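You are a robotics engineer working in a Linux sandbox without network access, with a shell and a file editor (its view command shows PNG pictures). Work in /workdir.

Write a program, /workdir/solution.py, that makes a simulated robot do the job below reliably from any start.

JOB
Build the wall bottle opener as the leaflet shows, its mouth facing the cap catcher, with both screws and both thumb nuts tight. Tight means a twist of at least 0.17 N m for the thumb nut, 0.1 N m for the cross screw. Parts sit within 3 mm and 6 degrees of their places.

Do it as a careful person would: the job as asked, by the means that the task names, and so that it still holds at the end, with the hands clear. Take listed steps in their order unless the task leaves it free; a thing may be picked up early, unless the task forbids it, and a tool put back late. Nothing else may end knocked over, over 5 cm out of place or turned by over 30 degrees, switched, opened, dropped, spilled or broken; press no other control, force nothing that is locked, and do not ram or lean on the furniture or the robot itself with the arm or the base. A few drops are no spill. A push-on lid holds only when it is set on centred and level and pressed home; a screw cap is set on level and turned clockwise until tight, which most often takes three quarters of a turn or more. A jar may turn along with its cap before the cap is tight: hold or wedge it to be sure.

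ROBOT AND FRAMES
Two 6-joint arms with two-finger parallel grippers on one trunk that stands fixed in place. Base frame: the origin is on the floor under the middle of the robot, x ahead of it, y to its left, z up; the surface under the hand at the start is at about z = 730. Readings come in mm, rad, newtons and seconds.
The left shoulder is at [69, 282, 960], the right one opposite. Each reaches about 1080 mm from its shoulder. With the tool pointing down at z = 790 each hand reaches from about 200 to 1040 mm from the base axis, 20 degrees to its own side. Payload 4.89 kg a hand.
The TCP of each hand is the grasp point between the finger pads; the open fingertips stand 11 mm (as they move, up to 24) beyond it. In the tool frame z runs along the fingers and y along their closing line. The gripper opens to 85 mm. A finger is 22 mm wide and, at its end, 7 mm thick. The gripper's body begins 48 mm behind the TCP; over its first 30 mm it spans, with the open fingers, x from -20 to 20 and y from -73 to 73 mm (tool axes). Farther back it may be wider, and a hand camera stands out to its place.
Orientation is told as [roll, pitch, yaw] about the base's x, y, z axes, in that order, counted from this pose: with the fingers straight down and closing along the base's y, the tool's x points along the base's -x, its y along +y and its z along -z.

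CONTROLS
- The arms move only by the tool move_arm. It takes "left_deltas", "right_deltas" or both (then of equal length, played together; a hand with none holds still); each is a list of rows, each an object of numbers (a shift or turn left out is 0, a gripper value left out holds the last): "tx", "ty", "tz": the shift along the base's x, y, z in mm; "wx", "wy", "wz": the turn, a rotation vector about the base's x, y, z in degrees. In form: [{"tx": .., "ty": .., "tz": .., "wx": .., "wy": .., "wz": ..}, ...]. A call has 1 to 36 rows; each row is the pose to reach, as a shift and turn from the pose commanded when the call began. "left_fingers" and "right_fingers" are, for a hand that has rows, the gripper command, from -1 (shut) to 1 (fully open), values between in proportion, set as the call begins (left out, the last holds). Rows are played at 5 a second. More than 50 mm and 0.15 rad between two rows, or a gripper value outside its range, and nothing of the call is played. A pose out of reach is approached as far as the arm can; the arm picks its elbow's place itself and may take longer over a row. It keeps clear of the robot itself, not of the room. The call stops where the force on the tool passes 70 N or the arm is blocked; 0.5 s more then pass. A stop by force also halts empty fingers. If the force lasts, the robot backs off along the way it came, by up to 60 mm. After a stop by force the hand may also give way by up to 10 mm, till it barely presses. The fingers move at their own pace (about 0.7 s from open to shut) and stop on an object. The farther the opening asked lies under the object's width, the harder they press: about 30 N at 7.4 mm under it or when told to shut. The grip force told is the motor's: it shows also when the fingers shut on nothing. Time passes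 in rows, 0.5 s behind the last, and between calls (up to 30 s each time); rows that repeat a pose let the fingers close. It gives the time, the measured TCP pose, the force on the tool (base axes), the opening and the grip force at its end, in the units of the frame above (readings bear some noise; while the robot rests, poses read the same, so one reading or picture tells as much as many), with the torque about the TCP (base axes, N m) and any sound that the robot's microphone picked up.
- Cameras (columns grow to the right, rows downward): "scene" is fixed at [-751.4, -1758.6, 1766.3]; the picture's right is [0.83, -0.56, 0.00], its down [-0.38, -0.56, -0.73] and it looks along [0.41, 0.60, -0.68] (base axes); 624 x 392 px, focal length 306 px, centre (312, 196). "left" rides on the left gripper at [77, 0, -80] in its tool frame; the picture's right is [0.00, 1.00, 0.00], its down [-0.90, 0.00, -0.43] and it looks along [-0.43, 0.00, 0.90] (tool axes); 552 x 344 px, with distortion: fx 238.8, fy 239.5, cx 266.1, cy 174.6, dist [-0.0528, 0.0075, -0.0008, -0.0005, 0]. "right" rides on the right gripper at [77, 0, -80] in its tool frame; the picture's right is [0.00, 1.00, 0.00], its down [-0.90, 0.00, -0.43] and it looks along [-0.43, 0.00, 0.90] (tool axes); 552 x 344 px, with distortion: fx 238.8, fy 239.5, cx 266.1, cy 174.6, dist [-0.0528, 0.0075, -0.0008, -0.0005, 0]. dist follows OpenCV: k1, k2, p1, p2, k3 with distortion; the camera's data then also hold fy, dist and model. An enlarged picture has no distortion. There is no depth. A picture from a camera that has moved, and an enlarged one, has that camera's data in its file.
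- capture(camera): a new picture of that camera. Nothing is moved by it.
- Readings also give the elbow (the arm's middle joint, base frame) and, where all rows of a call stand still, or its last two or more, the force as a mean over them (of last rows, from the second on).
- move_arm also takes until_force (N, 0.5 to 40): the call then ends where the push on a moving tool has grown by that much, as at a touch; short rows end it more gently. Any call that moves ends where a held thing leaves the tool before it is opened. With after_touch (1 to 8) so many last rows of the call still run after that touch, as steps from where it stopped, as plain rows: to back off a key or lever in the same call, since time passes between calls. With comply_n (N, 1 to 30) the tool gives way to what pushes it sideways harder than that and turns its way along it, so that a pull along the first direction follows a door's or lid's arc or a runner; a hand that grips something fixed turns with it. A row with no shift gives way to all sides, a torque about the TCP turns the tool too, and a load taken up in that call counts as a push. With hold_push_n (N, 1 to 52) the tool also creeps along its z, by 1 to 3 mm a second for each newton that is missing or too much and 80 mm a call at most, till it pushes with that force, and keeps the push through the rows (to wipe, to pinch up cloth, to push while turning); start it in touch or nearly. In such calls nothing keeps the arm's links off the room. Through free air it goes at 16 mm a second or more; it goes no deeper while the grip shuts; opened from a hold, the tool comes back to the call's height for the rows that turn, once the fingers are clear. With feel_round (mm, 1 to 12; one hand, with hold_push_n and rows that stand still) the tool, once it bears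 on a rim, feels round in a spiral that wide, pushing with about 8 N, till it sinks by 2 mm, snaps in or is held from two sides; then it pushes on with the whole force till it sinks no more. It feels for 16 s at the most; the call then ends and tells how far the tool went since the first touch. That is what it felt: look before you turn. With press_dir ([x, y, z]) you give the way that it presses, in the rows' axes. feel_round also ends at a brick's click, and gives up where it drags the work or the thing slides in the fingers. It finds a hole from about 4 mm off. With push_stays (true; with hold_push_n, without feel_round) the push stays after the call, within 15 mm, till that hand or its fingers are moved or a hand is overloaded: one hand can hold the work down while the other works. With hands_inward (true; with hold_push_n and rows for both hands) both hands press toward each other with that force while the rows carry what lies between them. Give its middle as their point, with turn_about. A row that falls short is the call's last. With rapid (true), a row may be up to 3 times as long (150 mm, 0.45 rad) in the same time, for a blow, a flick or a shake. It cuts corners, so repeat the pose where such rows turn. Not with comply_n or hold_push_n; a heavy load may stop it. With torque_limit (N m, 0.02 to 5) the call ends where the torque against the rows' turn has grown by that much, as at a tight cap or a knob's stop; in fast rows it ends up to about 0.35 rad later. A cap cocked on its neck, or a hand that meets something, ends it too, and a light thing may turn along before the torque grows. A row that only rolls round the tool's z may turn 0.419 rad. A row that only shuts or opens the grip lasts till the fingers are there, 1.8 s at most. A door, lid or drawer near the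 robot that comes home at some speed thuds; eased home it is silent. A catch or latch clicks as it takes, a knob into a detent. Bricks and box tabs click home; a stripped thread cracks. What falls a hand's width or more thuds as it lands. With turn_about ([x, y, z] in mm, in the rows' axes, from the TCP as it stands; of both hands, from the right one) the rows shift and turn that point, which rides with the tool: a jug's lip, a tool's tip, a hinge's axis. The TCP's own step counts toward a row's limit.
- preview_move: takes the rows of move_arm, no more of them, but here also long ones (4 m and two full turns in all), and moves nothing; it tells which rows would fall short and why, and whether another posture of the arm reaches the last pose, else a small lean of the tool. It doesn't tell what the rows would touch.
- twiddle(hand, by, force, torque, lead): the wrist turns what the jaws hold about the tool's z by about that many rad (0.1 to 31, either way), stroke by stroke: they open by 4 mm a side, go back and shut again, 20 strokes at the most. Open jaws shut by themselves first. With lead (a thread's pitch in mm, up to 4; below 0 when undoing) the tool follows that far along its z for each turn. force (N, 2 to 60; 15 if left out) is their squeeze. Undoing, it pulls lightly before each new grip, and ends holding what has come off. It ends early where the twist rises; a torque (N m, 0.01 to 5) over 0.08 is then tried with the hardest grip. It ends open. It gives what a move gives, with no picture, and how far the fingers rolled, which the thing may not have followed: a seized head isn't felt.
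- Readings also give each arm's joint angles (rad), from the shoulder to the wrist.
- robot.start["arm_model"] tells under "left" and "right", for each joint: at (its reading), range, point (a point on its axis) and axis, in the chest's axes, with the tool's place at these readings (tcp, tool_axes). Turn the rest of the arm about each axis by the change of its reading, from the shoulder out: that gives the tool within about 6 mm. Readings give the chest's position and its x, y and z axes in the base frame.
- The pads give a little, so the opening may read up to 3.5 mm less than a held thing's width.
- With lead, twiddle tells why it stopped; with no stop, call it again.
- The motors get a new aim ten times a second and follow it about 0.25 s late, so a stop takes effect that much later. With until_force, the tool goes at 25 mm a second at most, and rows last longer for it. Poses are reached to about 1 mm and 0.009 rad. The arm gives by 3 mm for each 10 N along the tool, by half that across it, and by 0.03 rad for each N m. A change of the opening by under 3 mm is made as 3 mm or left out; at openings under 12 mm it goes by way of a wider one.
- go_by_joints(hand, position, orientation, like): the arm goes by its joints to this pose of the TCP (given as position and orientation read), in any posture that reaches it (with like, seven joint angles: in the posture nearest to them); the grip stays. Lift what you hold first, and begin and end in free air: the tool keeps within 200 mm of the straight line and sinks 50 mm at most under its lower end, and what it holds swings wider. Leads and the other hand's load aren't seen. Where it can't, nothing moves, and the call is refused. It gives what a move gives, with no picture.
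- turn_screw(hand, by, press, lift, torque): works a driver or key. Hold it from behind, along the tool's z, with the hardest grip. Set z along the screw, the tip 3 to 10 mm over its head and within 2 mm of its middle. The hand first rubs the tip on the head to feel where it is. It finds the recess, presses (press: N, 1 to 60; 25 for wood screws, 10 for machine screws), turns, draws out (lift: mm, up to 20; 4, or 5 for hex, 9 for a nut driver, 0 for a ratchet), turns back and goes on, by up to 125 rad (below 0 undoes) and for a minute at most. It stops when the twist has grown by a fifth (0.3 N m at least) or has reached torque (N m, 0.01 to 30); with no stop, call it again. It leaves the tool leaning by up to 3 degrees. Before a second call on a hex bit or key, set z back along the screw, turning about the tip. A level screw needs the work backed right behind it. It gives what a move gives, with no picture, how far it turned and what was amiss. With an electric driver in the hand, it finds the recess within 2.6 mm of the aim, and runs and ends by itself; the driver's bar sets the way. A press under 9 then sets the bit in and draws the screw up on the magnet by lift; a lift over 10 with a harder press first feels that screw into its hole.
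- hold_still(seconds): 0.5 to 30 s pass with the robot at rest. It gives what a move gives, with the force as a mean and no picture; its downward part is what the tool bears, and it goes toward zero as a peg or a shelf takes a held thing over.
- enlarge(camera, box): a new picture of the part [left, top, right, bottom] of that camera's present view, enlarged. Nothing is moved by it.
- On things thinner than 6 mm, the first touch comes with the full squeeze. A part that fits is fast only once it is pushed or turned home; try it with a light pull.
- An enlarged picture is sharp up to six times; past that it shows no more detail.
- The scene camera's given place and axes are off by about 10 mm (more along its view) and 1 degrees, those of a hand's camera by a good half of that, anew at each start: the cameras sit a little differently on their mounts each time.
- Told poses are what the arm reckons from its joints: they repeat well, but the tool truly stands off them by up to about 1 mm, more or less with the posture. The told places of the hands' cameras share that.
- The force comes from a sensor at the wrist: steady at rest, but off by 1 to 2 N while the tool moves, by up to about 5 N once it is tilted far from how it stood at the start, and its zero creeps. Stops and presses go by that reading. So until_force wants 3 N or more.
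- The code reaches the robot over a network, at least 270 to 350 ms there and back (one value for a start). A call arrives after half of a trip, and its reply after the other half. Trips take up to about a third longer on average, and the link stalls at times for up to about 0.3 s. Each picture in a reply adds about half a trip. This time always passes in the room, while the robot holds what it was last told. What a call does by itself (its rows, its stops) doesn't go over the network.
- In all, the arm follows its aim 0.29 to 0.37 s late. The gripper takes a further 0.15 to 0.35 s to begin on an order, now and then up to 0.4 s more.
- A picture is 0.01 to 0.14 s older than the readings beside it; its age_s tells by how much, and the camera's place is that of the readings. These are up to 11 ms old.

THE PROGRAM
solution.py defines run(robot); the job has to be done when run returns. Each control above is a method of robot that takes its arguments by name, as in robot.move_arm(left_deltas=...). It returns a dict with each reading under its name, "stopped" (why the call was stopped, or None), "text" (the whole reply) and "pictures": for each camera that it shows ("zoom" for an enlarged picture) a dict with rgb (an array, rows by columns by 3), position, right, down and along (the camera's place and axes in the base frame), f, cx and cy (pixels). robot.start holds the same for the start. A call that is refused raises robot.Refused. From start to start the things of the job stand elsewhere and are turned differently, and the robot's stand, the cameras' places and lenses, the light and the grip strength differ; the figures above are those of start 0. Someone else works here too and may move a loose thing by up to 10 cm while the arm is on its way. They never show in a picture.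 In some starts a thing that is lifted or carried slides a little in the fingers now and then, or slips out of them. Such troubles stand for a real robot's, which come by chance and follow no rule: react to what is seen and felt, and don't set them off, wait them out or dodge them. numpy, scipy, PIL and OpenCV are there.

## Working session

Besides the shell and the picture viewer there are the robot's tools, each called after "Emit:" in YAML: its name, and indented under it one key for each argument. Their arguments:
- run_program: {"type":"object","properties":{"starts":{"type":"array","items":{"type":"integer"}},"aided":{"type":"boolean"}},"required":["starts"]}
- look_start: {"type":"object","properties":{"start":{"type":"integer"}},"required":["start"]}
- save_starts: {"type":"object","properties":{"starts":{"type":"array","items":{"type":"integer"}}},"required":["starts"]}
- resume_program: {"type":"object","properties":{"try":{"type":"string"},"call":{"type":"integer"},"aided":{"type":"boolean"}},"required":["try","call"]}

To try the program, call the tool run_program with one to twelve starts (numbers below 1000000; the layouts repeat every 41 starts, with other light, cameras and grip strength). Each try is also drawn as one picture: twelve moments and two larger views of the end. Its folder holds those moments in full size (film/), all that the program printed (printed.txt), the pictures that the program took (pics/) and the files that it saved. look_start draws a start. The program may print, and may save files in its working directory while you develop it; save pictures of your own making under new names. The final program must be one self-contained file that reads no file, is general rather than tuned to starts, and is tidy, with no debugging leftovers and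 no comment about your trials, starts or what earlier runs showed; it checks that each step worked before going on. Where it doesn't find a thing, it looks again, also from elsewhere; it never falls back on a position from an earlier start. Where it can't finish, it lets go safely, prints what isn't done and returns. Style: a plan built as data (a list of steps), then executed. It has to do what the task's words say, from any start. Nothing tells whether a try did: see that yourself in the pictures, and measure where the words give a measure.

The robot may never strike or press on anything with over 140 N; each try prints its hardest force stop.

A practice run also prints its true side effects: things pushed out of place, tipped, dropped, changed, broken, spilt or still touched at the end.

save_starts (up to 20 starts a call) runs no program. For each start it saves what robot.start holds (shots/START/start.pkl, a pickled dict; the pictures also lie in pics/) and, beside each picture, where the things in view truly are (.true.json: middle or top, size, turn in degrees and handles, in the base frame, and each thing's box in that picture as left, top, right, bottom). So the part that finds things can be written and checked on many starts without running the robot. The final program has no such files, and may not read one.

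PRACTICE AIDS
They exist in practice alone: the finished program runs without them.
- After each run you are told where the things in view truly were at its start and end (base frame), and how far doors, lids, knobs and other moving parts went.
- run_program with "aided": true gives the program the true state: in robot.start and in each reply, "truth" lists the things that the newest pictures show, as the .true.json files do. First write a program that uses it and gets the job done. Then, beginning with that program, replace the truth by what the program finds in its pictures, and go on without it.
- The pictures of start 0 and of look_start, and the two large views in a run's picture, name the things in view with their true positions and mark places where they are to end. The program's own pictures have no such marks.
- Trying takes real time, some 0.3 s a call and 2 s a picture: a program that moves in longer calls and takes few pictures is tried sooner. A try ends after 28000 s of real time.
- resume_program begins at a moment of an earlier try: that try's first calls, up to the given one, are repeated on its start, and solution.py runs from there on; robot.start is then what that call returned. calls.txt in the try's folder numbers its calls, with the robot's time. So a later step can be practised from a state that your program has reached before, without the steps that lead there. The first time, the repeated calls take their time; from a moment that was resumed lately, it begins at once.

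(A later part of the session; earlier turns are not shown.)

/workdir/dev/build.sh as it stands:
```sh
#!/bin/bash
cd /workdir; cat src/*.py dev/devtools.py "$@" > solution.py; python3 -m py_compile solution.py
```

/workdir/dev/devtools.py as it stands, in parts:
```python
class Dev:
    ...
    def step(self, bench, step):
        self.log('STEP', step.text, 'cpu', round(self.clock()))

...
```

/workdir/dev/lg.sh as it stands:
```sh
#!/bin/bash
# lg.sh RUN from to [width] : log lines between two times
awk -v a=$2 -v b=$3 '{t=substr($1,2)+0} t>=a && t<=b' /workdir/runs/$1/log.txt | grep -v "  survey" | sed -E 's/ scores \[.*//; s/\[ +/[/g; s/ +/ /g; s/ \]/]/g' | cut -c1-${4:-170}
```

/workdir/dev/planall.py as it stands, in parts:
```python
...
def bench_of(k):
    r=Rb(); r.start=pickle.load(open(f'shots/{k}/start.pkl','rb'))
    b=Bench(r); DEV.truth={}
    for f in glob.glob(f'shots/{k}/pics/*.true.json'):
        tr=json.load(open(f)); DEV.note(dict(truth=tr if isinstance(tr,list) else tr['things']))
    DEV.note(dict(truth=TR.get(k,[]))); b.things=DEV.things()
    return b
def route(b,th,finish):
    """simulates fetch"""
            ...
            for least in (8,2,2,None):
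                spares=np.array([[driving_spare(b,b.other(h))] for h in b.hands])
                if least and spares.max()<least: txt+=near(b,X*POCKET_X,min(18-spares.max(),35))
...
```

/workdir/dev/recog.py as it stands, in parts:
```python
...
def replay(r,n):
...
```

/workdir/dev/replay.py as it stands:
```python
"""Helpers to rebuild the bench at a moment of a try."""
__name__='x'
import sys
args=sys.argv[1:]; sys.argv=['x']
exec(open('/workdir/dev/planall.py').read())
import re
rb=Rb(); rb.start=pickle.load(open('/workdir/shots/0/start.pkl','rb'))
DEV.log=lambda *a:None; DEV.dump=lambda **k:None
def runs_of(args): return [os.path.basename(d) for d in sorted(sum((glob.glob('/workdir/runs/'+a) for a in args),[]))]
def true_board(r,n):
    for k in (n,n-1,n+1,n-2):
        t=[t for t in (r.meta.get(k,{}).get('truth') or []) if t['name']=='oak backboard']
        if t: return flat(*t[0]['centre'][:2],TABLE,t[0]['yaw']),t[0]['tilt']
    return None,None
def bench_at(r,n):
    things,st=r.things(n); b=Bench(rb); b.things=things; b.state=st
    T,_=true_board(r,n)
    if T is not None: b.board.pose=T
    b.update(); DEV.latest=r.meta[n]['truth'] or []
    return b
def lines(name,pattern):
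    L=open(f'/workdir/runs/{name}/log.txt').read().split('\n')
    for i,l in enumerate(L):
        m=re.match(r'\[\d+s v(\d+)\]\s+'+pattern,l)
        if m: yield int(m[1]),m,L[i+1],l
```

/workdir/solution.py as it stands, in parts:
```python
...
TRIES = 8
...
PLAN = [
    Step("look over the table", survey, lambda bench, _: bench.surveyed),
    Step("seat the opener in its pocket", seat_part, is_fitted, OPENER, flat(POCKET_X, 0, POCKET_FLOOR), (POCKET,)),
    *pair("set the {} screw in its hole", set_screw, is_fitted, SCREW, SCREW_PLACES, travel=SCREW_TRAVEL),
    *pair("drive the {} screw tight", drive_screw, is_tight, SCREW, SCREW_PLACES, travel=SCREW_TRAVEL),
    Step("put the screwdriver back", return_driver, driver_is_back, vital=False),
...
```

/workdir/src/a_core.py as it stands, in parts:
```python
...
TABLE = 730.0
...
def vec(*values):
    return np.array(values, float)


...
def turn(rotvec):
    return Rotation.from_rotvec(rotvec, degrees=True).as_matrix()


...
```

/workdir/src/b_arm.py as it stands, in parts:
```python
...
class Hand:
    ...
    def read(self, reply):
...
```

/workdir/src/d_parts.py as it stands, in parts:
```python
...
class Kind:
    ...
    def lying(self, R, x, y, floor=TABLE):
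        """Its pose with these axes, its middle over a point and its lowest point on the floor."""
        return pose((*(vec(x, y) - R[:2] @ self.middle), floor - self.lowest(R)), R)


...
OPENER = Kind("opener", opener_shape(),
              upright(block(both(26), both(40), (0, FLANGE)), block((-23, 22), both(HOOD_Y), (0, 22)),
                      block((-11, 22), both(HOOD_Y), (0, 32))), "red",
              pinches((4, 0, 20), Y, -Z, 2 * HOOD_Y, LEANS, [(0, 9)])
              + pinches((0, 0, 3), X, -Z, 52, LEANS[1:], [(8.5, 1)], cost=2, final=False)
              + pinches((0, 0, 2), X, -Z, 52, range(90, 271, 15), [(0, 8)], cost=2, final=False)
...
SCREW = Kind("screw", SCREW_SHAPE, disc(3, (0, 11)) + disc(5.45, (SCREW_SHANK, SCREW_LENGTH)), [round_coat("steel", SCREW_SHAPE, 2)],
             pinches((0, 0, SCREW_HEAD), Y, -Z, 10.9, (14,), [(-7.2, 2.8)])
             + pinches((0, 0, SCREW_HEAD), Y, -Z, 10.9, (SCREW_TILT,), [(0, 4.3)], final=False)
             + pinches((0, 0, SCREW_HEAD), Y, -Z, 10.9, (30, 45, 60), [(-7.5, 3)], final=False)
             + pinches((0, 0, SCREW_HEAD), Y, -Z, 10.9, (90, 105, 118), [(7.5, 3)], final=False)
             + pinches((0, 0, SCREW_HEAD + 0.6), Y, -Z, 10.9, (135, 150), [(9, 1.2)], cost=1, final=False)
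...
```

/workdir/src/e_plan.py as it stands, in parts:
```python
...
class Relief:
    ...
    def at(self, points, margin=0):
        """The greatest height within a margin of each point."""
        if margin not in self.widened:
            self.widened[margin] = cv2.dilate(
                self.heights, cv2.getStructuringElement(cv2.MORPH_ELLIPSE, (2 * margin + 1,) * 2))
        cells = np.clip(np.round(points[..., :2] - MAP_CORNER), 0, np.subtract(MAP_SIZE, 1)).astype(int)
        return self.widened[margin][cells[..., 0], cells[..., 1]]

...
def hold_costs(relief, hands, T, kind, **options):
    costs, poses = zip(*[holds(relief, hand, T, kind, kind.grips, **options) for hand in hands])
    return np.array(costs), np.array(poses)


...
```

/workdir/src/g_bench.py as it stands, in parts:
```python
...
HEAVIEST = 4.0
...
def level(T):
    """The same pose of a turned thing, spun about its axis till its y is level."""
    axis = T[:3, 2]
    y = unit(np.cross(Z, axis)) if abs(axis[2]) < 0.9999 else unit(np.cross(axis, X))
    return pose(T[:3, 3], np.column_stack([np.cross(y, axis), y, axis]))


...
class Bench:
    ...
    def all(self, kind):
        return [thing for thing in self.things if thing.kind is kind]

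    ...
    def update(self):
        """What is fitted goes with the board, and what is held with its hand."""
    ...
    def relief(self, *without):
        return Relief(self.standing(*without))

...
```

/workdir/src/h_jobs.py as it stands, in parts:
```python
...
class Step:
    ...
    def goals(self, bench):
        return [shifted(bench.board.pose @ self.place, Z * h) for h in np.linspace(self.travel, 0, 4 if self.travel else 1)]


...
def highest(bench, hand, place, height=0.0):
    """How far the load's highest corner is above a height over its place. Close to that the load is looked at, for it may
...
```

```bash
cd /workdir && for r in runs/024*; do echo $r $(grep -E "lower slat|STEP lay|SETBACK.*slat" $r/log.txt | sed -E 's/\[ +/[/g; s/ +/ /g' | awk '/STEP/{printf "| "} /SETBACK/{printf "SB "} /lower/{gsub(/[\[\]]/,""); printf "(%.1f,%.1f,%.1f) ",$6,$7,$8}'); done
```

```text
runs/024_start103
runs/024_start110 | (0.5,2.7,5.1) (-0.0,1.9,5.0) (0.2,1.6,5.0) (0.5,2.0,5.0) (0.4,1.7,5.1) (0.3,1.8,5.0) (0.2,1.7,5.0) (0.5,1.7,5.1) (-0.3,2.7,5.3) (-0.3,2.5,5.2) (0.2,2.2,5.0) (-0.1,2.5,5.0) SB (0.0,0.0,0.0) | SB | (0.5,-0.4,5.5) (-0.1,-0.1,0.7) | SB | (0.5,0.5,5.6) (0.5,0.4,0.1)
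runs/024_start46 | (0.2,-0.6,5.8) (0.6,-0.2,-0.0) | (-0.0,-0.4,-0.6)
runs/024_start50 | (-0.0,-1.1,5.8) (-0.0,-0.2,-0.2) SB | (-0.3,0.0,19.6) (-0.2,-0.0,8.0) (-0.2,0.0,6.8) (-0.4,0.3,4.6) (-1.5,-0.7,11.8) (-1.8,0.3,11.7) (-1.1,0.4,11.9) (-1.6,0.4,11.8) (0.2,0.0,6.3) (0.1,1.0,1.0) | (0.1,0.1,17.8) (-0.4,-0.2,5.8) (-0.4,-0.0,0.0)
runs/024_start55 | (-0.3,-0.0,0.3) | SB | (-0.4,-0.7,-0.4)
runs/024_start61 | (-0.1,-0.6,4.8) (0.4,-0.2,-0.2) | (-0.2,-0.1,17.1) (-0.1,0.3,17.1) (-0.5,0.1,17.1) (-0.9,0.6,17.3) (0.6,-0.2,-0.6)
runs/024_start66 | (-0.0,0.3,5.8) (-0.3,-0.0,3.5) (-0.1,0.3,0.2) SB | SB | (1.5,-0.6,-2.5) SB | SB | SB | SB | SB | SB
runs/024_start67 | (-0.7,-1.1,5.0) (-0.3,-0.6,0.5) | (-0.2,-0.3,-0.2)
runs/024_start73 | (-0.1,0.1,1.5) SB | (-0.4,-0.1,2.3) (-0.7,-0.1,0.6) | SB | (0.2,0.2,17.2) (-0.1,0.1,5.3) (0.0,0.4,-1.0)
runs/024_start75 | (-0.3,0.7,-0.3) | (0.2,0.3,19.8) (0.5,-0.8,19.9) (0.3,-0.5,19.8) (0.3,-0.2,19.9) SB (0.0,0.0,0.0) | SB (0.0,0.0,0.0) | SB (0.0,0.0,0.0) | SB (0.0,0.0,0.0) | SB (0.0,0.0,0.0) | SB (0.0,0.0,0.0) | (-0.1,0.1,18.1) (0.7,-0.5,18.2) (0.5,-0.4,18.1) (0.8,-0.2,18.1) (-0.7,0.2,16.7) (-0.3,-0.1,13.5) (-0.2,-0.6,13.4) (0.1,-0.8,13.6) (0.3,0.3,15.3) (0.2,0.1,13.5) (0.5,-0.2,13.1) (0.4,-0.5,13.0) SB (0.0,0.0,0.0) | (0.2,-0.8,16.8) (0.3,-0.6,16.8) (-0.3,0.1,-0.9)
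runs/024_start84
runs/024_start94 | (0.5,-0.4,6.7) (0.5,-0.1,5.3) (0.4,-0.2,0.6) SB | (0.4,0.1,12.6) (0.2,-0.1,12.6) (0.2,0.0,12.7) (-0.4,0.3,12.9) SB (0.0,0.0,0.0) | SB | (-0.1,0.5,5.0) (-0.3,-0.0,-0.4) | (-0.1,0.2,-0.5)
```

```bash
cd /workdir && sed -i 's/b.other(h)/h.mate/' dev/planall.py && cat > /tmp/t.py <<'EOF'
exec(open('/workdir/dev/replay.py').read())
for k in (2,5,12,20):
  for where in ((600,300),(700,-250),(850,100),(520,-100)):
    b=bench_of(k); op=b.all(OPENER)[0]; op.place=PLAN[1].place; b.update()
    if b.relief().at(vec(*where,0),25)>TABLE: continue
    th=b.all(SCREW)[0]; th.pose=level(SCREW.lying(turn(Y*180),*where)); step=PLAN[2]; t0=time.time()
    finish=lambda relief:hold_costs(relief,b.hands,step.goals(b)[0],SCREW,hardness=2)[0]+SCREW.unfit
    print(k,where,route(b,th,finish),round(time.time()-t0,1))
EOF
python3 /tmp/t.py; grep -E "SETBACK|leg screw|grasp screw" runs/024_start84/log.txt | cut -c1-150 | head -20
```

```text
2 (600, 300) r30*l60 1.6
2 (850, 100) r30*l60 1.7
2 (520, -100) r30*l60 1.7
5 (600, 300) l30*r60 1.4
5 (520, -100) l30*r60 1.4
12 (600, 300) l30*r60 1.4
12 (520, -100) l30*r60 1.4
20 (600, 300) l30*r60 2.6
20 (520, -100) l30*r60 2.8
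[144s v26] SETBACK Setback('the opener slipped out of the fingers') lose:208 < play:201 < follow:215 < cross:1315 < travel:1282 < sight:1874 < corner_
[200s v32] SETBACK Setback('the opener slipped out of the fingers') lose:208 < play:201 < follow:215 < cross:1315 < travel:1282 < sight:1874 < corner_
[266s v45] leg screw right grip 12 stop at [560. 127. 732.] lean 30
[279s v46] grasp screw right opening 10.3 of 10.9 force [ 0.66 -0.55  2.13]
[306s v49] leg screw left grip 1 last lean 60
[320s v50] grasp screw left opening 10.3 of 10.9 force [ 2.24 -0.3  -1.52]
[371s v59] leg screw right grip 3 stop at [ 495. -155.  732.] lean 0
[386s v60] grasp screw right opening 10.8 of 10.9 force [ 0.64 -0.34  0.4 ]
[407s v63] leg screw right grip 1 last lean 60
[419s v64] grasp screw right opening 10.3 of 10.9 force [ 1.67 -0.36 -0.19]
[425s v65] SETBACK Setback('the screw slipped out of the fingers') lose:208 < play:201 < follow:215 < cross:1315 < travel:1282 < sight:1874 < aim_at:1
[440s v69] leg screw NONE
[476s v71] leg screw NONE
[512s v73] leg screw NONE
[548s v75] leg screw NONE
[586s v77] leg screw NONE
[617s v79] leg screw NONE
[640s v81] leg screw NONE
[653s v81] SETBACK Setback('the screw would not come into a good grip') fetch:1680 < pick:1982 < set_screw:2038
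[663s v83] leg screw NONE
```

```bash
cd /workdir && dev/build.sh && python3 dev/names.py | grep -v "unused local"; cp -r src old/src_ctx8a
```

```text
unused globals ['FREE', 'LEVEL', 'SIDE_X', 'run']
unused methods []
unread attrs ['calls', 'known', 'squeeze']
unknown attrs ['NAMES']
long lines 92
```

Emit:
run_program:
  starts: [55,66,84,94,103,83,86,98,100,112,105,121]
  aided: true

```text
start 55: the program ran to its end; ended at 1922 s after 608 calls; force stops 0; side effects: none; picture: runs/025_start55/film.png
truly, at the start (base frame, mm): oak backboard middle [806.0, -97.0, 771.0], turned -177.0 degrees; notched catcher side middle [774.0, -263.0, 766.0], turned -80.0 degrees; notched catcher side middle [782.0, -310.0, 766.0], turned -80.0 degrees; catcher bottom middle [791.0, -357.0, 762.0], turned -80.0 degrees; front slat middle [941.0, -253.0, 736.0], turned 105.0 degrees; front slat middle [956.0, -476.0, 736.0], turned 47.0 degrees; cast opener middle [696.0, 104.0, 746.0], turned 161.0 degrees; thumb nut middle [914.0, 86.0, 737.0], turned -108.0 degrees; thumb nut middle [1038.0, -183.0, 737.0], turned 161.0 degrees; cross screw middle [977.0, 168.0, 734.0], turned 108.0 degrees; cross screw middle [867.0, 171.0, 734.0], turned -161.0 degrees; panel rack middle [782.0, -310.0, 743.0], turned -80.0 degrees; opener blank middle [818.0, 458.0, 741.0], turned 0.0 degrees; cross screwdriver middle [972.0, 302.0, 745.0], turned 25.0 degrees; backing square middle [763.0, 540.0, 736.0], turned -90.0 degrees; heel block middle [848.0, 540.0, 743.0], turned -90.0 degrees
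truly, at the end (base frame, mm): oak backboard middle [796.0, -120.0, 771.0], turned 177.0 degrees; notched catcher side middle [707.0, -64.0, 772.0], turned -93.0 degrees; notched catcher side middle [702.0, -167.0, 772.0], turned -93.0 degrees; catcher bottom middle [666.0, -114.0, 768.0], turned -3.0 degrees; front slat middle [730.0, -117.0, 800.0], turned 177.0 degrees; front slat middle [679.0, -115.0, 800.0], turned 177.0 degrees; cast opener middle [870.0, -124.0, 763.0], turned 177.0 degrees; thumb nut middle [730.0, -117.0, 813.0], turned 57.0 degrees; thumb nut middle [678.0, -114.0, 813.0], turned -8.0 degrees; cross screw middle [869.0, -155.0, 748.0], turned 43.0 degrees; cross screw middle [872.0, -93.0, 748.0], turned -131.0 degrees
The bottle opener is built.

start 66: the program ran to its end; ended at 1950 s after 636 calls; force stops 0; side effects: none; picture: runs/025_start66/film.png
truly, at the start (base frame, mm): oak backboard middle [655.0, 249.0, 771.0], turned -163.0 degrees; notched catcher side middle [722.0, -58.0, 766.0], turned -110.0 degrees; notched catcher side middle [705.0, -103.0, 766.0], turned -110.0 degrees; catcher bottom middle [689.0, -148.0, 762.0], turned -110.0 degrees; front slat middle [808.0, 36.0, 736.0], turned -178.0 degrees; front slat middle [850.0, -218.0, 736.0], turned -45.0 degrees; cast opener middle [662.0, 48.0, 746.0], turned -133.0 degrees; thumb nut middle [819.0, -111.0, 737.0], turned 92.0 degrees; thumb nut middle [872.0, -124.0, 737.0], turned 140.0 degrees; cross screw middle [835.0, 57.0, 734.0], turned 123.0 degrees; cross screw middle [847.0, -3.0, 734.0], turned -51.0 degrees; cross screwdriver middle [718.0, 454.0, 745.0], turned -30.0 degrees; opener blank middle [718.0, 608.0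, 741.0], turned 0.0 degrees; panel rack middle [705.0, -103.0, 743.0], turned -110.0 degrees; heel block middle [748.0, 690.0, 743.0], turned -90.0 degrees; backing square middle [663.0, 690.0, 736.0], turned -90.0 degrees
truly, at the end (base frame, mm): oak backboard middle [655.0, 248.0, 771.0], turned -163.0 degrees; notched catcher side middle [583.0, 171.0, 772.0], turned -73.0 degrees; notched catcher side middle [552.0, 270.0, 772.0], turned -73.0 degrees; catcher bottom middle [531.0, 209.0, 768.0], turned -163.0 degrees; front slat middle [592.0, 229.0, 800.0], turned -163.0 degrees; front slat middle [543.0, 213.0, 800.0], turned 17.0 degrees; cast opener middle [727.0, 271.0, 763.0], turned -163.0 degrees; thumb nut middle [592.0, 228.0, 813.0], turned 142.0 degrees; thumb nut middle [542.0, 213.0, 813.0], turned 31.0 degrees; cross screw middle [717.0, 300.0, 748.0], turned -113.0 degrees; cross screw middle [736.0, 241.0, 748.0], turned 94.0 degrees; maple bottle opener middle [623.0, -715.0, 741.0], turned -90.0 degrees; backing square middle [663.0, 690.0, 736.0], turned -90.0 degrees; walnut bottle opener middle [623.0, -795.0, 741.0], turned -90.0 degrees; opener blank middle [718.0, 608.0, 741.0], turned 0.0 degrees; cross screwdriver middle [721.0, 456.0, 741.0], turned -26.0 degrees
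Could not drive the first screw tight: the screwdriver slipped out of the fingers.
Could not drive the first screw tight: the hands cannot pass the screwdriver.
Could not stand the first side panel in its groove: the side panel slipped out of the fingers.
The bottle opener is built.

start 84: the program ran to its end; ended at 1791 s after 561 calls; force stops 0; side effects: none; picture: runs/025_start84/film.png
truly, at the start (base frame, mm): oak backboard middle [742.0, -43.0, 771.0], turned -178.0 degrees; notched catcher side middle [729.0, -209.0, 766.0], turned -90.0 degrees; notched catcher side middle [729.0, -257.0, 766.0], turned -90.0 degrees; catcher bottom middle [728.0, -305.0, 762.0], turned -90.0 degrees; front slat middle [881.0, -220.0, 736.0], turned -98.0 degrees; front slat middle [954.0, -465.0, 736.0], turned -174.0 degrees; cast opener middle [624.0, 103.0, 746.0], turned -103.0 degrees; thumb nut middle [973.0, 172.0, 737.0], turned -21.0 degrees; thumb nut middle [986.0, -33.0, 740.0], turned -155.0 degrees; cross screw middle [814.0, -152.0, 734.0], turned 111.0 degrees; cross screw middle [732.0, -159.0, 734.0], turned 103.0 degrees; panel rack middle [729.0, -257.0, 743.0], turned -90.0 degrees; cross screwdriver middle [813.0, 165.0, 745.0], turned 34.0 degrees
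truly, at the end (base frame, mm): oak backboard middle [739.0, -41.0, 771.0], turned -178.0 degrees; notched catcher side middle [645.0, 7.0, 772.0], turned -88.0 degrees; notched catcher side middle [649.0, -97.0, 772.0], turned -88.0 degrees; catcher bottom middle [609.0, -46.0, 768.0], turned 2.0 degrees; front slat middle [673.0, -44.0, 800.0], turned 2.0 degrees; front slat middle [621.0, -46.0, 800.0], turned 2.0 degrees; cast opener middle [814.0, -38.0, 763.0], turned -178.0 degrees; thumb nut middle [673.0, -43.0, 813.0], turned 138.0 degrees; thumb nut middle [621.0, -45.0, 813.0], turned 18.0 degrees; cross screw middle [815.0, -69.0, 748.0], turned 45.0 degrees; cross screw middle [813.0, -7.0, 748.0], turned -97.0 degrees; backing square middle [713.0, 540.0, 736.0], turned -90.0 degrees
Could not seat the opener in its pocket: the opener is not where it was seen.
The bottle opener is built.

start 94: the program ran to its end; ended at 1946 s after 602 calls; force stops 0; side effects: none; picture: runs/025_start94/film.png
truly, at the start (base frame, mm): oak backboard middle [612.0, 10.0, 771.0], turned -6.0 degrees; notched catcher side middle [703.0, -216.0, 766.0], turned -93.0 degrees; notched catcher side middle [700.0, -264.0, 766.0], turned -93.0 degrees; catcher bottom middle [697.0, -312.0, 762.0], turned -93.0 degrees; front slat middle [838.0, -210.0, 736.0], turned 134.0 degrees; front slat middle [589.0, -157.0, 736.0], turned 175.0 degrees; cast opener middle [708.0, 153.0, 746.0], turned -83.0 degrees; thumb nut middle [860.0, -341.0, 737.0], turned -47.0 degrees; thumb nut middle [830.0, -233.0, 749.0], turned -128.0 degrees; cross screw middle [756.0, -149.0, 734.0], turned -14.0 degrees; cross screw middle [573.0, 196.0, 734.0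], turned -73.0 degrees; panel rack middle [700.0, -264.0, 743.0], turned -93.0 degrees; cross screwdriver middle [827.0, 273.0, 745.0], turned 3.0 degrees; screw block middle [863.0, 130.0, 741.0], turned -90.0 degrees; opener blank middle [668.0, 508.0, 741.0], turned 0.0 degrees
truly, at the end (base frame, mm): oak backboard middle [614.0, 8.0, 771.0], turned -6.0 degrees; notched catcher side middle [711.0, 51.0, 772.0], turned -96.0 degrees; notched catcher side middle [700.0, -53.0, 772.0], turned -96.0 degrees; catcher bottom middle [743.0, -4.0, 768.0], turned -6.0 degrees; front slat middle [731.0, -3.0, 800.0], turned 174.0 degrees; front slat middle [679.0, 2.0, 800.0], turned 174.0 degrees; cast opener middle [539.0, 16.0, 763.0], turned -6.0 degrees; thumb nut middle [731.0, -3.0, 813.0], turned 139.0 degrees; thumb nut middle [679.0, 2.0, 813.0], turned 70.0 degrees; cross screw middle [542.0, 47.0, 748.0], turned -143.0 degrees; cross screw middle [536.0, -15.0, 748.0], turned 66.0 degrees; backing square middle [613.0, 590.0, 736.0], turned -90.0 degrees; maple bottle opener middle [573.0, -815.0, 741.0], turned -90.0 degrees; opener blank middle [668.0, 508.0, 741.0], turned 0.0 degrees; heel block middle [698.0, 590.0, 743.0], turned -90.0 degrees; jig base middle [678.0, 800.0, 771.0], turned -90.0 degrees
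Could not run the second thumb nut tight: the thumb nut is not tight.
Could not run the second thumb nut tight: the thumb nut is not tight.
Could not run the second thumb nut tight: the thumb nut is not tight.
Could not run the second thumb nut tight: the thumb nut is not tight.
Could not run the second thumb nut tight: the thumb nut is not tight.
The bottle opener is built.

start 103: the program ran to its end; ended at 2116 s after 724 calls; force stops 0; side effects: none; picture: runs/025_start103/film.png
truly, at the start (base frame, mm): oak backboard middle [789.0, -29.0, 771.0], turned -97.0 degrees; notched catcher side middle [618.0, -224.0, 766.0], turned -85.0 degrees; notched catcher side middle [623.0, -272.0, 766.0], turned -85.0 degrees; catcher bottom middle [627.0, -320.0, 762.0], turned -85.0 degrees; front slat middle [585.0, -11.0, 736.0], turned 13.0 degrees; front slat middle [853.0, -385.0, 736.0], turned -164.0 degrees; cast opener middle [726.0, 209.0, 746.0], turned -17.0 degrees; thumb nut middle [951.0, -131.0, 737.0], turned 110.0 degrees; thumb nut middle [924.0, -198.0, 737.0], turned 64.0 degrees; cross screw middle [848.0, 150.0, 734.0], turned -138.0 degrees; cross screw middle [840.0, 215.0, 734.0], turned 31.0 degrees; panel rack middle [623.0, -272.0, 743.0], turned -85.0 degrees; cross screwdriver middle [692.0, 343.0, 745.0], turned -22.0 degrees
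truly, at the end (base frame, mm): oak backboard middle [782.0, -33.0, 771.0], turned -94.0 degrees; notched catcher side middle [724.0, -122.0, 772.0], turned -4.0 degrees; notched catcher side middle [828.0, -129.0, 772.0], turned -4.0 degrees; catcher bottom middle [774.0, -163.0, 768.0], turned -94.0 degrees; front slat middle [778.0, -100.0, 800.0], turned 86.0 degrees; front slat middle [775.0, -151.0, 800.0], turned -94.0 degrees; cast opener middle [787.0, 42.0, 763.0], turned -94.0 degrees; thumb nut middle [774.0, -151.0, 813.0], turned -33.0 degrees; thumb nut middle [778.0, -99.0, 813.0], turned -101.0 degrees; cross screw middle [818.0, 39.0, 748.0], turned -179.0 degrees; cross screw middle [756.0, 44.0, 748.0], turned -46.0 degrees; backing square middle [663.0, 590.0, 736.0], turned -90.0 degrees; maple bottle opener middle [623.0, -815.0, 741.0], turned -90.0 degrees; opener blank middle [718.0, 508.0, 741.0], turned 0.0 degrees; heel block middle [748.0, 590.0, 743.0], turned -90.0 degrees
Could not set the second screw in its hole: the screw slipped out of the fingers.
Could not set the second screw in its hole: the screw slipped out of the fingers.
Could not set the second screw in its hole: the screw sits badly in the fingers.
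Could not set the second screw in its hole: the screw sits badly in the fingers.
Could not drive the first screw tight: the screwdriver slipped out of the fingers.
Could not lay the second slat over its stud: the slat is not where it was seen.
Could not lay the second slat over its stud: the slat slipped out of the fingers.
The bottle opener is built.

start 83: the program ran to its end; ended at 1965 s after 642 calls; force stops 0; side effects: none; picture: runs/025_start83/film.png
truly, at the start (base frame, mm): oak backboard middle [768.0, 50.0, 771.0], turned -90.0 degrees; notched catcher side middle [697.0, -213.0, 766.0], turned -88.0 degrees; notched catcher side middle [698.0, -261.0, 766.0], turned -88.0 degrees; catcher bottom middle [700.0, -309.0, 762.0], turned -88.0 degrees; front slat middle [906.0, -125.0, 736.0], turned -28.0 degrees; front slat middle [621.0, -9.0, 736.0], turned -126.0 degrees; cast opener middle [501.0, 226.0, 746.0], turned -33.0 degrees; thumb nut middle [822.0, -182.0, 737.0], turned -173.0 degrees; thumb nut middle [881.0, 293.0, 737.0], turned -109.0 degrees; cross screw middle [872.0, 174.0, 734.0], turned 178.0 degrees; cross screw middle [880.0, 243.0, 734.0], turned -79.0 degrees; cross screwdriver middle [678.0, 352.0, 745.0], turned -39.0 degrees; panel rack middle [698.0, -261.0, 743.0], turned -88.0 degrees; opener blank middle [718.0, 558.0, 741.0], turned 0.0 degrees
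truly, at the end (base frame, mm): oak backboard middle [765.0, 48.0, 771.0], turned -89.0 degrees; notched catcher side middle [715.0, -45.0, 772.0], turned 1.0 degrees; notched catcher side middle [819.0, -43.0, 772.0], turned 1.0 degrees; catcher bottom middle [767.0, -82.0, 768.0], turned -89.0 degrees; front slat middle [767.0, -70.0, 800.0], turned 91.0 degrees; front slat middle [766.0, -18.0, 800.0], turned -89.0 degrees; cast opener middle [765.0, 123.0, 763.0], turned -89.0 degrees; thumb nut middle [766.0, -18.0, 813.0], turned 7.0 degrees; thumb nut middle [767.0, -70.0, 813.0], turned 42.0 degrees; cross screw middle [733.0, 122.0, 748.0], turned -40.0 degrees; cross screw middle [795.0, 123.0, 748.0], turned 137.0 degrees; backing square middle [663.0, 640.0, 736.0], turned -90.0 degrees; maple bottle opener middle [623.0, -765.0, 741.0], turned -90.0 degrees; opener blank middle [718.0, 558.0, 741.0], turned 0.0 degrees; walnut bottle opener middle [623.0, -845.0, 741.0], turned -90.0 degrees; heel block middle [748.0, 640.0, 743.0], turned -90.0 degrees
Could not drive the first screw tight: the screwdriver slipped out of the fingers.
Could not lay the second slat over its stud: the slat slipped out of the fingers.
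Could not run the first thumb nut tight: the thumb nut slipped out of the fingers.
Could not run the second thumb nut tight: the thumb nut slipped out of the fingers.
The bottle opener is built.

start 86: the program ran to its end; ended at 1678 s after 555 calls; force stops 0; side effects: none; picture: runs/025_start86/film.png
truly, at the start (base frame, mm): oak backboard middle [768.0, 0.0, 771.0], turned -90.0 degrees; notched catcher side middle [744.0, -218.0, 766.0], turned -96.0 degrees; notched catcher side middle [739.0, -266.0, 766.0], turned -96.0 degrees; catcher bottom middle [735.0, -313.0, 762.0], turned -96.0 degrees; front slat middle [918.0, -172.0, 736.0], turned -157.0 degrees; front slat middle [929.0, -354.0, 736.0], turned 107.0 degrees; cast opener middle [591.0, 27.0, 746.0], turned -83.0 degrees; thumb nut middle [673.0, -55.0, 737.0], turned -142.0 degrees; thumb nut middle [650.0, -237.0, 737.0], turned -117.0 degrees; cross screw middle [869.0, 199.0, 734.0], turned -158.0 degrees; cross screw middle [659.0, 279.0, 734.0], turned -138.0 degrees; panel rack middle [739.0, -266.0, 743.0], turned -96.0 degrees; cross screwdriver middle [868.0, 331.0, 745.0], turned -10.0 degrees; opener blank middle [718.0, 508.0, 741.0], turned 0.0 degrees
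truly, at the end (base frame, mm): oak backboard middle [767.0, -3.0, 771.0], turned -90.0 degrees; notched catcher side middle [819.0, -95.0, 772.0], turned 0.0 degrees; notched catcher side middle [715.0, -95.0, 772.0], turned 0.0 degrees; catcher bottom middle [768.0, -133.0, 768.0], turned -90.0 degrees; front slat middle [768.0, -69.0, 800.0], turned -90.0 degrees; front slat middle [768.0, -120.0, 800.0], turned 90.0 degrees; cast opener middle [767.0, 72.0, 763.0], turned -90.0 degrees; thumb nut middle [767.0, -121.0, 813.0], turned 94.0 degrees; thumb nut middle [767.0, -69.0, 813.0], turned 86.0 degrees; cross screw middle [736.0, 72.0, 748.0], turned -12.0 degrees; backing square middle [663.0, 590.0, 736.0], turned -90.0 degrees; maple bottle opener middle [623.0, -815.0, 741.0], turned -90.0 degrees; opener blank middle [718.0, 508.0, 741.0], turned 0.0 degrees; heel block middle [748.0, 590.0, 743.0], turned -90.0 degrees
Could not seat the opener in its pocket: the opener is caught on something.
The bottle opener is built.

start 98: the program ran to its end; ended at 1796 s after 574 calls; force stops 0; side effects: none; picture: runs/025_start98/film.png
truly, at the start (base frame, mm): oak backboard middle [764.0, 89.0, 771.0], turned -92.0 degrees; notched catcher side middle [596.0, -88.0, 766.0], turned -82.0 degrees; notched catcher side middle [602.0, -135.0, 766.0], turned -82.0 degrees; catcher bottom middle [609.0, -183.0, 762.0], turned -82.0 degrees; front slat middle [863.0, -102.0, 736.0], turned -92.0 degrees; front slat middle [950.0, -200.0, 736.0], turned 37.0 degrees; cast opener middle [575.0, 299.0, 746.0], turned -174.0 degrees; thumb nut middle [636.0, 105.0, 737.0], turned -8.0 degrees; thumb nut middle [884.0, 324.0, 737.0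], turned -34.0 degrees; cross screw middle [949.0, 288.0, 734.0], turned -53.0 degrees; cross screw middle [938.0, -10.0, 734.0], turned 94.0 degrees; panel rack middle [602.0, -135.0, 743.0], turned -82.0 degrees; cross screwdriver middle [780.0, 425.0, 745.0], turned -28.0 degrees; screw block middle [913.0, 230.0, 741.0], turned -90.0 degrees; nut board middle [913.0, 70.0, 743.0], turned -90.0 degrees; opener blank middle [718.0, 608.0, 741.0], turned 0.0 degrees
truly, at the end (base frame, mm): oak backboard middle [762.0, 87.0, 771.0], turned -93.0 degrees; notched catcher side middle [705.0, -2.0, 772.0], turned -3.0 degrees; notched catcher side middle [809.0, -7.0, 772.0], turned -3.0 degrees; catcher bottom middle [755.0, -42.0, 768.0], turned -93.0 degrees; front slat middle [758.0, 22.0, 800.0], turned -93.0 degrees; front slat middle [755.0, -30.0, 800.0], turned 87.0 degrees; cast opener middle [766.0, 162.0, 763.0], turned -93.0 degrees; thumb nut middle [759.0, 21.0, 813.0], turned 177.0 degrees; thumb nut middle [756.0, -31.0, 813.0], turned 160.0 degrees; cross screw middle [797.0, 160.0, 748.0], turned -179.0 degrees; maple bottle opener middle [623.0, -715.0, 741.0], turned -90.0 degrees; backing square middle [663.0, 690.0, 736.0], turned -90.0 degrees; walnut bottle opener middle [623.0, -795.0, 741.0], turned -90.0 degrees; opener blank middle [718.0, 608.0, 741.0], turned 0.0 degrees; heel block middle [748.0, 690.0, 743.0], turned -90.0 degrees
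The bottle opener is built.

start 100: the program ran to its end; ended at 1626 s after 518 calls; force stops 0; side effects: none; picture: runs/025_start100/film.png
truly, at the start (base frame, mm): oak backboard middle [700.0, -27.0, 771.0], turned -94.0 degrees; notched catcher side middle [750.0, -225.0, 766.0], turned -71.0 degrees; notched catcher side middle [765.0, -270.0, 766.0], turned -71.0 degrees; catcher bottom middle [780.0, -316.0, 762.0], turned -71.0 degrees; front slat middle [781.0, -418.0, 736.0], turned 107.0 degrees; front slat middle [925.0, -343.0, 736.0], turned -179.0 degrees; cast opener middle [823.0, 228.0, 746.0], turned 4.0 degrees; thumb nut middle [883.0, -295.0, 737.0], turned -157.0 degrees; thumb nut middle [873.0, -244.0, 737.0], turned 60.0 degrees; cross screw middle [666.0, 172.0, 734.0], turned 123.0 degrees; cross screwdriver middle [813.0, 375.0, 745.0], turned -9.0 degrees; panel rack middle [765.0, -270.0, 743.0], turned -71.0 degrees; opener blank middle [768.0, 508.0, 741.0], turned 0.0 degrees
truly, at the end (base frame, mm): oak backboard middle [698.0, -30.0, 771.0], turned -94.0 degrees; notched catcher side middle [639.0, -118.0, 772.0], turned -4.0 degrees; notched catcher side middle [742.0, -126.0, 772.0], turned -4.0 degrees; catcher bottom middle [688.0, -160.0, 768.0], turned -94.0 degrees; front slat middle [693.0, -96.0, 800.0], turned 86.0 degrees; front slat middle [689.0, -148.0, 800.0], turned -94.0 degrees; cast opener middle [704.0, 44.0, 763.0], turned -94.0 degrees; thumb nut middle [689.0, -148.0, 813.0], turned 70.0 degrees; thumb nut middle [693.0, -96.0, 813.0], turned -106.0 degrees; cross screw middle [673.0, 47.0, 748.0], turned -44.0 degrees; backing square middle [713.0, 590.0, 736.0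], turned -90.0 degrees; maple bottle opener middle [673.0, -815.0, 741.0], turned -90.0 degrees
Could not set the second screw in its hole: the fingers met something above the screw.
Could not lay the second slat over its stud: the slat is not where it was seen.
The bottle opener is built.

start 112: the program ran to its end; ended at 938 s after 308 calls; force stops 0; side effects: none; picture: runs/025_start112/film.png
truly, at the start (base frame, mm): oak backboard middle [745.0, 83.0, 771.0], turned -81.0 degrees; notched catcher side middle [701.0, -165.0, 766.0], turned -101.0 degrees; notched catcher side middle [692.0, -213.0, 766.0], turned -101.0 degrees; catcher bottom middle [683.0, -260.0, 762.0], turned -101.0 degrees; front slat middle [916.0, -65.0, 736.0], turned 16.0 degrees; front slat middle [837.0, -273.0, 736.0], turned 121.0 degrees; cast opener middle [536.0, 273.0, 746.0], turned -137.0 degrees; thumb nut middle [898.0, -99.0, 740.0], turned 108.0 degrees; thumb nut middle [800.0, -235.0, 737.0], turned 44.0 degrees; cross screw middle [787.0, 362.0, 734.0], turned -18.0 degrees; cross screw middle [943.0, 303.0, 734.0], turned 142.0 degrees; panel rack middle [692.0, -213.0, 743.0], turned -101.0 degrees; cross screwdriver middle [740.0, 455.0, 745.0], turned -13.0 degrees; screw block middle [913.0, 230.0, 741.0], turned -90.0 degrees
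truly, at the end (base frame, mm): oak backboard middle [744.0, 83.0, 771.0], turned -81.0 degrees; notched catcher side middle [701.0, -165.0, 766.0], turned -101.0 degrees; notched catcher side middle [692.0, -213.0, 766.0], turned -101.0 degrees; catcher bottom middle [683.0, -260.0, 762.0], turned -101.0 degrees; front slat middle [916.0, -65.0, 736.0], turned 16.0 degrees; front slat middle [837.0, -273.0, 736.0], turned 121.0 degrees; cast opener middle [733.0, 158.0, 763.0], turned -81.0 degrees; thumb nut middle [898.0, -99.0, 740.0], turned 108.0 degrees; thumb nut middle [800.0, -235.0, 737.0], turned 44.0 degrees; cross screw middle [702.0, 152.0, 748.0], turned 1.0 degrees; cross screw middle [763.0, 162.0, 749.0], turned 24.0 degrees; maple bottle opener middle [623.0, -715.0, 741.0], turned -90.0 degrees; backing square middle [663.0, 690.0, 736.0], turned -90.0 degrees; walnut bottle opener middle [623.0, -795.0, 741.0], turned -90.0 degrees; opener blank middle [718.0, 608.0, 741.0], turned 0.0 degrees; heel block middle [748.0, 690.0, 743.0], turned -90.0 degrees
Could not set the second screw in its hole: the screw slipped out of the fingers.
Could not drive the second screw tight: the screwdriver has twisted in the fingers.
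Could not drive the second screw tight: the screwdriver has twisted in the fingers.
Could not drive the second screw tight: the screwdriver has twisted in the fingers.
Could not drive the second screw tight: the screwdriver has twisted in the fingers.
Could not drive the second screw tight: the screwdriver has twisted in the fingers.
Could not drive the second screw tight: the screwdriver has twisted in the fingers.
Could not drive the second screw tight: the screwdriver has twisted in the fingers.
Could not drive the second screw tight: the screwdriver has twisted in the fingers.
Could not drive the second screw tight: the screwdriver has twisted in the fingers.
Could not drive the second screw tight: the screwdriver has twisted in the fingers.
Could not drive the second screw tight: the screwdriver has twisted in the fingers.
Could not drive the second screw tight: the screwdriver has twisted in the fingers.
Not done: drive the second screw tight; put the screwdriver back; stand the first side panel in its groove; stand the second side panel in its groove; stand the bottom panel in its groove; lay the first slat over its stud; lay the second slat over its stud; run the first thumb nut tight; run the second thumb nut tight.

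start 105: the program ran to its end; ended at 1719 s after 560 calls; force stops 0; side effects: none; picture: runs/025_start105/film.png
truly, at the start (base frame, mm): oak backboard middle [768.0, 0.0, 771.0], turned -90.0 degrees; notched catcher side middle [638.0, -248.0, 766.0], turned -99.0 degrees; notched catcher side middle [631.0, -296.0, 766.0], turned -99.0 degrees; catcher bottom middle [623.0, -343.0, 762.0], turned -99.0 degrees; front slat middle [761.0, -355.0, 736.0], turned -15.0 degrees; front slat middle [928.0, -311.0, 736.0], turned 108.0 degrees; cast opener middle [726.0, 218.0, 746.0], turned -160.0 degrees; thumb nut middle [657.0, 18.0, 737.0], turned 128.0 degrees; thumb nut middle [888.0, -151.0, 737.0], turned -95.0 degrees; cross screw middle [851.0, -63.0, 734.0], turned -74.0 degrees; cross screw middle [882.0, 213.0, 734.0], turned 119.0 degrees; cross screwdriver middle [748.0, 357.0, 745.0], turned -30.0 degrees; panel rack middle [631.0, -296.0, 743.0], turned -99.0 degrees; opener blank middle [718.0, 508.0, 741.0], turned 0.0 degrees; screw block middle [913.0, 130.0, 741.0], turned -90.0 degrees; backing square middle [663.0, 590.0, 736.0], turned -90.0 degrees
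truly, at the end (base frame, mm): oak backboard middle [765.0, -2.0, 771.0], turned -89.0 degrees; notched catcher side middle [818.0, -93.0, 772.0], turned 1.0 degrees; notched catcher side middle [714.0, -94.0, 772.0], turned 1.0 degrees; catcher bottom middle [767.0, -131.0, 768.0], turned -89.0 degrees; front slat middle [766.0, -68.0, 800.0], turned -89.0 degrees; front slat middle [767.0, -119.0, 800.0], turned 91.0 degrees; cast opener middle [764.0, 73.0, 763.0], turned -89.0 degrees; thumb nut middle [766.0, -68.0, 813.0], turned -59.0 degrees; thumb nut middle [767.0, -120.0, 813.0], turned 125.0 degrees; cross screw middle [733.0, 73.0, 748.0], turned -10.0 degrees; cross screw middle [795.0, 74.0, 748.0], turned 138.0 degrees; backing square middle [663.0, 590.0, 736.0], turned -90.0 degrees; maple bottle opener middle [623.0, -815.0, 741.0], turned -90.0 degrees; opener blank middle [718.0, 508.0, 741.0], turned 0.0 degrees; heel block middle [748.0, 590.0, 743.0], turned -90.0 degrees
The bottle opener is built.

start 121: the program ran to its end; ended at 1623 s after 598 calls; force stops 0; side effects: none; picture: runs/025_start121/film.png
truly, at the start (base frame, mm): oak backboard middle [829.0, 95.0, 771.0], turned -93.0 degrees; notched catcher side middle [716.0, -195.0, 766.0], turned -94.0 degrees; notched catcher side middle [712.0, -243.0, 766.0], turned -94.0 degrees; catcher bottom middle [709.0, -291.0, 762.0], turned -94.0 degrees; front slat middle [898.0, -313.0, 736.0], turned -112.0 degrees; front slat middle [976.0, -220.0, 736.0], turned 77.0 degrees; cast opener middle [593.0, 207.0, 746.0], turned -3.0 degrees; thumb nut middle [690.0, -74.0, 737.0], turned 12.0 degrees; thumb nut middle [887.0, -167.0, 737.0], turned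 75.0 degrees; cross screw middle [684.0, 81.0, 734.0], turned -143.0 degrees; cross screw middle [676.0, 117.0, 734.0], turned -148.0 degrees; panel rack middle [712.0, -243.0, 743.0], turned -94.0 degrees; cross screwdriver middle [813.0, 416.0, 745.0], turned 7.0 degrees; screw block middle [963.0, 180.0, 741.0], turned -90.0 degrees; nut board middle [963.0, 20.0, 743.0], turned -90.0 degrees
truly, at the end (base frame, mm): oak backboard middle [819.0, 94.0, 771.0], turned -90.0 degrees; notched catcher side middle [716.0, -195.0, 766.0], turned -94.0 degrees; notched catcher side middle [712.0, -243.0, 766.0], turned -94.0 degrees; catcher bottom middle [709.0, -291.0, 762.0], turned -94.0 degrees; front slat middle [898.0, -313.0, 736.0], turned -112.0 degrees; front slat middle [976.0, -220.0, 736.0], turned 77.0 degrees; cast opener middle [820.0, 168.0, 763.0], turned -90.0 degrees; thumb nut middle [690.0, -74.0, 737.0], turned 12.0 degrees; thumb nut middle [887.0, -167.0, 737.0], turned 75.0 degrees; cross screw middle [850.0, 169.0, 754.0], turned -7.0 degrees; cross screw middle [790.0, 170.0, 754.0], turned -33.0 degrees; backing square middle [713.0, 640.0, 736.0], turned -90.0 degrees; maple bottle opener middle [673.0, -765.0, 741.0], turned -90.0 degrees
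Could not set the first screw in its hole: the screw slipped out of the fingers.
Could not set the first screw in its hole: the fingers missed the screw.
Could not set the first screw in its hole: the fingers missed the screw.
Could not drive the first screw tight: the screwdriver slipped out of the fingers.
Could not drive the first screw tight: the screwdriver slipped out of the fingers.
Could not drive the first screw tight: the screwdriver slipped out of the fingers.
Could not drive the first screw tight: the hands cannot pass the screwdriver.
Could not drive the first screw tight: the screw is not in its place.
Could not set the first screw in its hole: the fingers missed the screw.
Could not set the first screw in its hole: the fingers missed the screw.
Could not set the first screw in its hole: the fingers missed the screw.
Could not set the first screw in its hole: the fingers missed the screw.
Could not set the first screw in its hole: the fingers missed the screw.
Could not set the first screw in its hole: the fingers missed the screw.
Could not set the first screw in its hole: the fingers missed the screw.
Could not set the first screw in its hole: the fingers missed the screw.
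Not done: set the first screw in its hole; drive the first screw tight; drive the second screw tight; put the screwdriver back; stand the first side panel in its groove; stand the second side panel in its groove; stand the bottom panel in its groove; lay the first slat over its stud; lay the second slat over its stud; run the first thumb nut tight; run the second thumb nut tight.
```

```bash
cd /workdir; dev/lg.sh 025_start112 640 940 200 | head -60
```

```text
[673s v85] turn_screw tip [-0.33 0.15 18.66] held [-0.25 1.69 186.49] 'the twist has grown' | turned: 4.381
[675s v85] STEP drive the second screw tight cpu 62
[683s v86] board backboard support 0.86 645 moved [0.18 0.03 0.47] err [0.6 -0.3 0.5] yaw 0 tilt 0/0
[689s v89] tip support 0.72 0.94 held [-0.34 1.69 188.08] rough [-0.33 1.7 187.98] was [-0.25 1.69 186.49]
[750s v89] turn_screw tip [-0.34 -1.43 29.] held [-0.34 1.69 188.08] None | turned: 9.268
[756s v90] board backboard support 0.88 643 moved [0.07 -0.16 -0.14] err [0.7 -0.4 0.4] yaw 0 tilt 0/0
[756s v93] tip support 0.71 0.92 held [0.67 2.12 190.78] rough [0.73 2.09 190.61] was [-0.34 1.69 188.08]
[818s v93] turn_screw tip [-0.1 -1.55 23.73] held [0.67 2.12 190.78] None | turned: 13.509
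[824s v94] board backboard support 0.86 637 moved [-0. -0.06 0.] err [0.7 -0.5 0.4] yaw 0 tilt 0/0
[824s v97] tip support 0.67 0.85 held [1.99 2.2 193.81] rough [1.97 2.17 193.63] was [0.67 2.12 190.78]
[892s v97] turn_screw tip [0.08 -0.25 30.38] held [1.99 2.2 193.81] None | turned: 6.44
[898s v98] board backboard support 0.86 638 moved [0.21 -0.14 -0.01] err [0.9 -0.6 0.4] yaw 0 tilt 0/0
[898s v98] SETBACK Setback('the screwdriver has twisted in the fingers') check_grip:1621 < watch:1414 < find_tip:2130 < poise:2158 < drive_screw:2171
[898s v98] STEP drive the second screw tight cpu 67
[900s v99] board backboard support 0.85 642 moved [-0.17 0.01 0.11] err [0.7 -0.6 0.5] yaw 0 tilt 0/0
[900s v99] SETBACK Setback('the screwdriver has twisted in the fingers') check_grip:1621 < watch:1414 < find_tip:2130 < poise:2158 < drive_screw:2171
[900s v99] STEP drive the second screw tight cpu 68
[902s v100] board backboard support 0.85 642 moved [0. -0.01 -0.] err [0.7 -0.6 0.5] yaw 0 tilt 0/0
[902s v100] SETBACK Setback('the screwdriver has twisted in the fingers') check_grip:1621 < watch:1414 < find_tip:2130 < poise:2158 < drive_screw:2171
[902s v100] STEP drive the second screw tight cpu 68
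[904s v101] board backboard support 0.86 642 moved [-0.01 -0.01 0.01] err [0.7 -0.6 0.5] yaw 0 tilt 0/0
[904s v101] SETBACK Setback('the screwdriver has twisted in the fingers') check_grip:1621 < watch:1414 < find_tip:2130 < poise:2158 < drive_screw:2171
[904s v101] STEP drive the second screw tight cpu 68
[906s v102] board backboard support 0.86 642 moved [0.01 0.01 -0.01] err [0.7 -0.6 0.5] yaw 0 tilt 0/0
[906s v102] SETBACK Setback('the screwdriver has twisted in the fingers') check_grip:1621 < watch:1414 < find_tip:2130 < poise:2158 < drive_screw:2171
[906s v102] STEP drive the second screw tight cpu 68
[908s v103] board backboard support 0.85 642 moved [0. 0. -0.01] err [0.7 -0.6 0.5] yaw 0 tilt 0/0
[908s v103] SETBACK Setback('the screwdriver has twisted in the fingers') check_grip:1621 < watch:1414 < find_tip:2130 < poise:2158 < drive_screw:2171
[908s v103] STEP drive the second screw tight cpu 69
[910s v104] board backboard support 0.86 642 moved [-0.01 -0.01 0.02] err [0.7 -0.6 0.5] yaw 0 tilt 0/0
[910s v104] SETBACK Setback('the screwdriver has twisted in the fingers') check_grip:1621 < watch:1414 < find_tip:2130 < poise:2158 < drive_screw:2171
[910s v104] STEP drive the second screw tight cpu 69
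[912s v105] board backboard support 0.85 642 moved [0. -0. -0.01] err [0.7 -0.6 0.5] yaw 0 tilt 0/0
[912s v105] SETBACK Setback('the screwdriver has twisted in the fingers') check_grip:1621 < watch:1414 < find_tip:2130 < poise:2158 < drive_screw:2171
[912s v105] STEP drive the second screw tight cpu 69
[914s v106] board backboard support 0.86 642 moved [0. 0.01 -0.] err [0.7 -0.6 0.5] yaw 0 tilt 0/0
[914s v106] SETBACK Setback('the screwdriver has twisted in the fingers') check_grip:1621 < watch:1414 < find_tip:2130 < poise:2158 < drive_screw:2171
[914s v106] STEP drive the second screw tight cpu 69
[916s v107] board backboard support 0.85 642 moved [-0.01 -0. 0.01] err [0.7 -0.6 0.5] yaw 0 tilt 0/0
[916s v107] SETBACK Setback('the screwdriver has twisted in the fingers') check_grip:1621 < watch:1414 < find_tip:2130 < poise:2158 < drive_screw:2171
[916s v107] STEP drive the second screw tight cpu 70
[918s v108] board backboard support 0.87 642 moved [0.01 -0.01 0.] err [0.7 -0.6 0.5] yaw 0 tilt 0/0
[918s v108] SETBACK Setback('the screwdriver has twisted in the fingers') check_grip:1621 < watch:1414 < find_tip:2130 < poise:2158 < drive_screw:2171
[918s v108] STEP drive the second screw tight cpu 70
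[920s v109] board backboard support 0.87 642 moved [0. 0.01 -0.01] err [0.7 -0.6 0.5] yaw 0 tilt 0/0
[920s v109] SETBACK Setback('the screwdriver has twisted in the fingers') check_grip:1621 < watch:1414 < find_tip:2130 < poise:2158 < drive_screw:2171
[931s v109] CALL right {'right_fingers': 1.0} stopped in row 1 (left hand): the held thing left the tool; the commanded pose is now the measured one [] at [399.9 -591.7 1001.14]
[938s v109] END cpu 71
```

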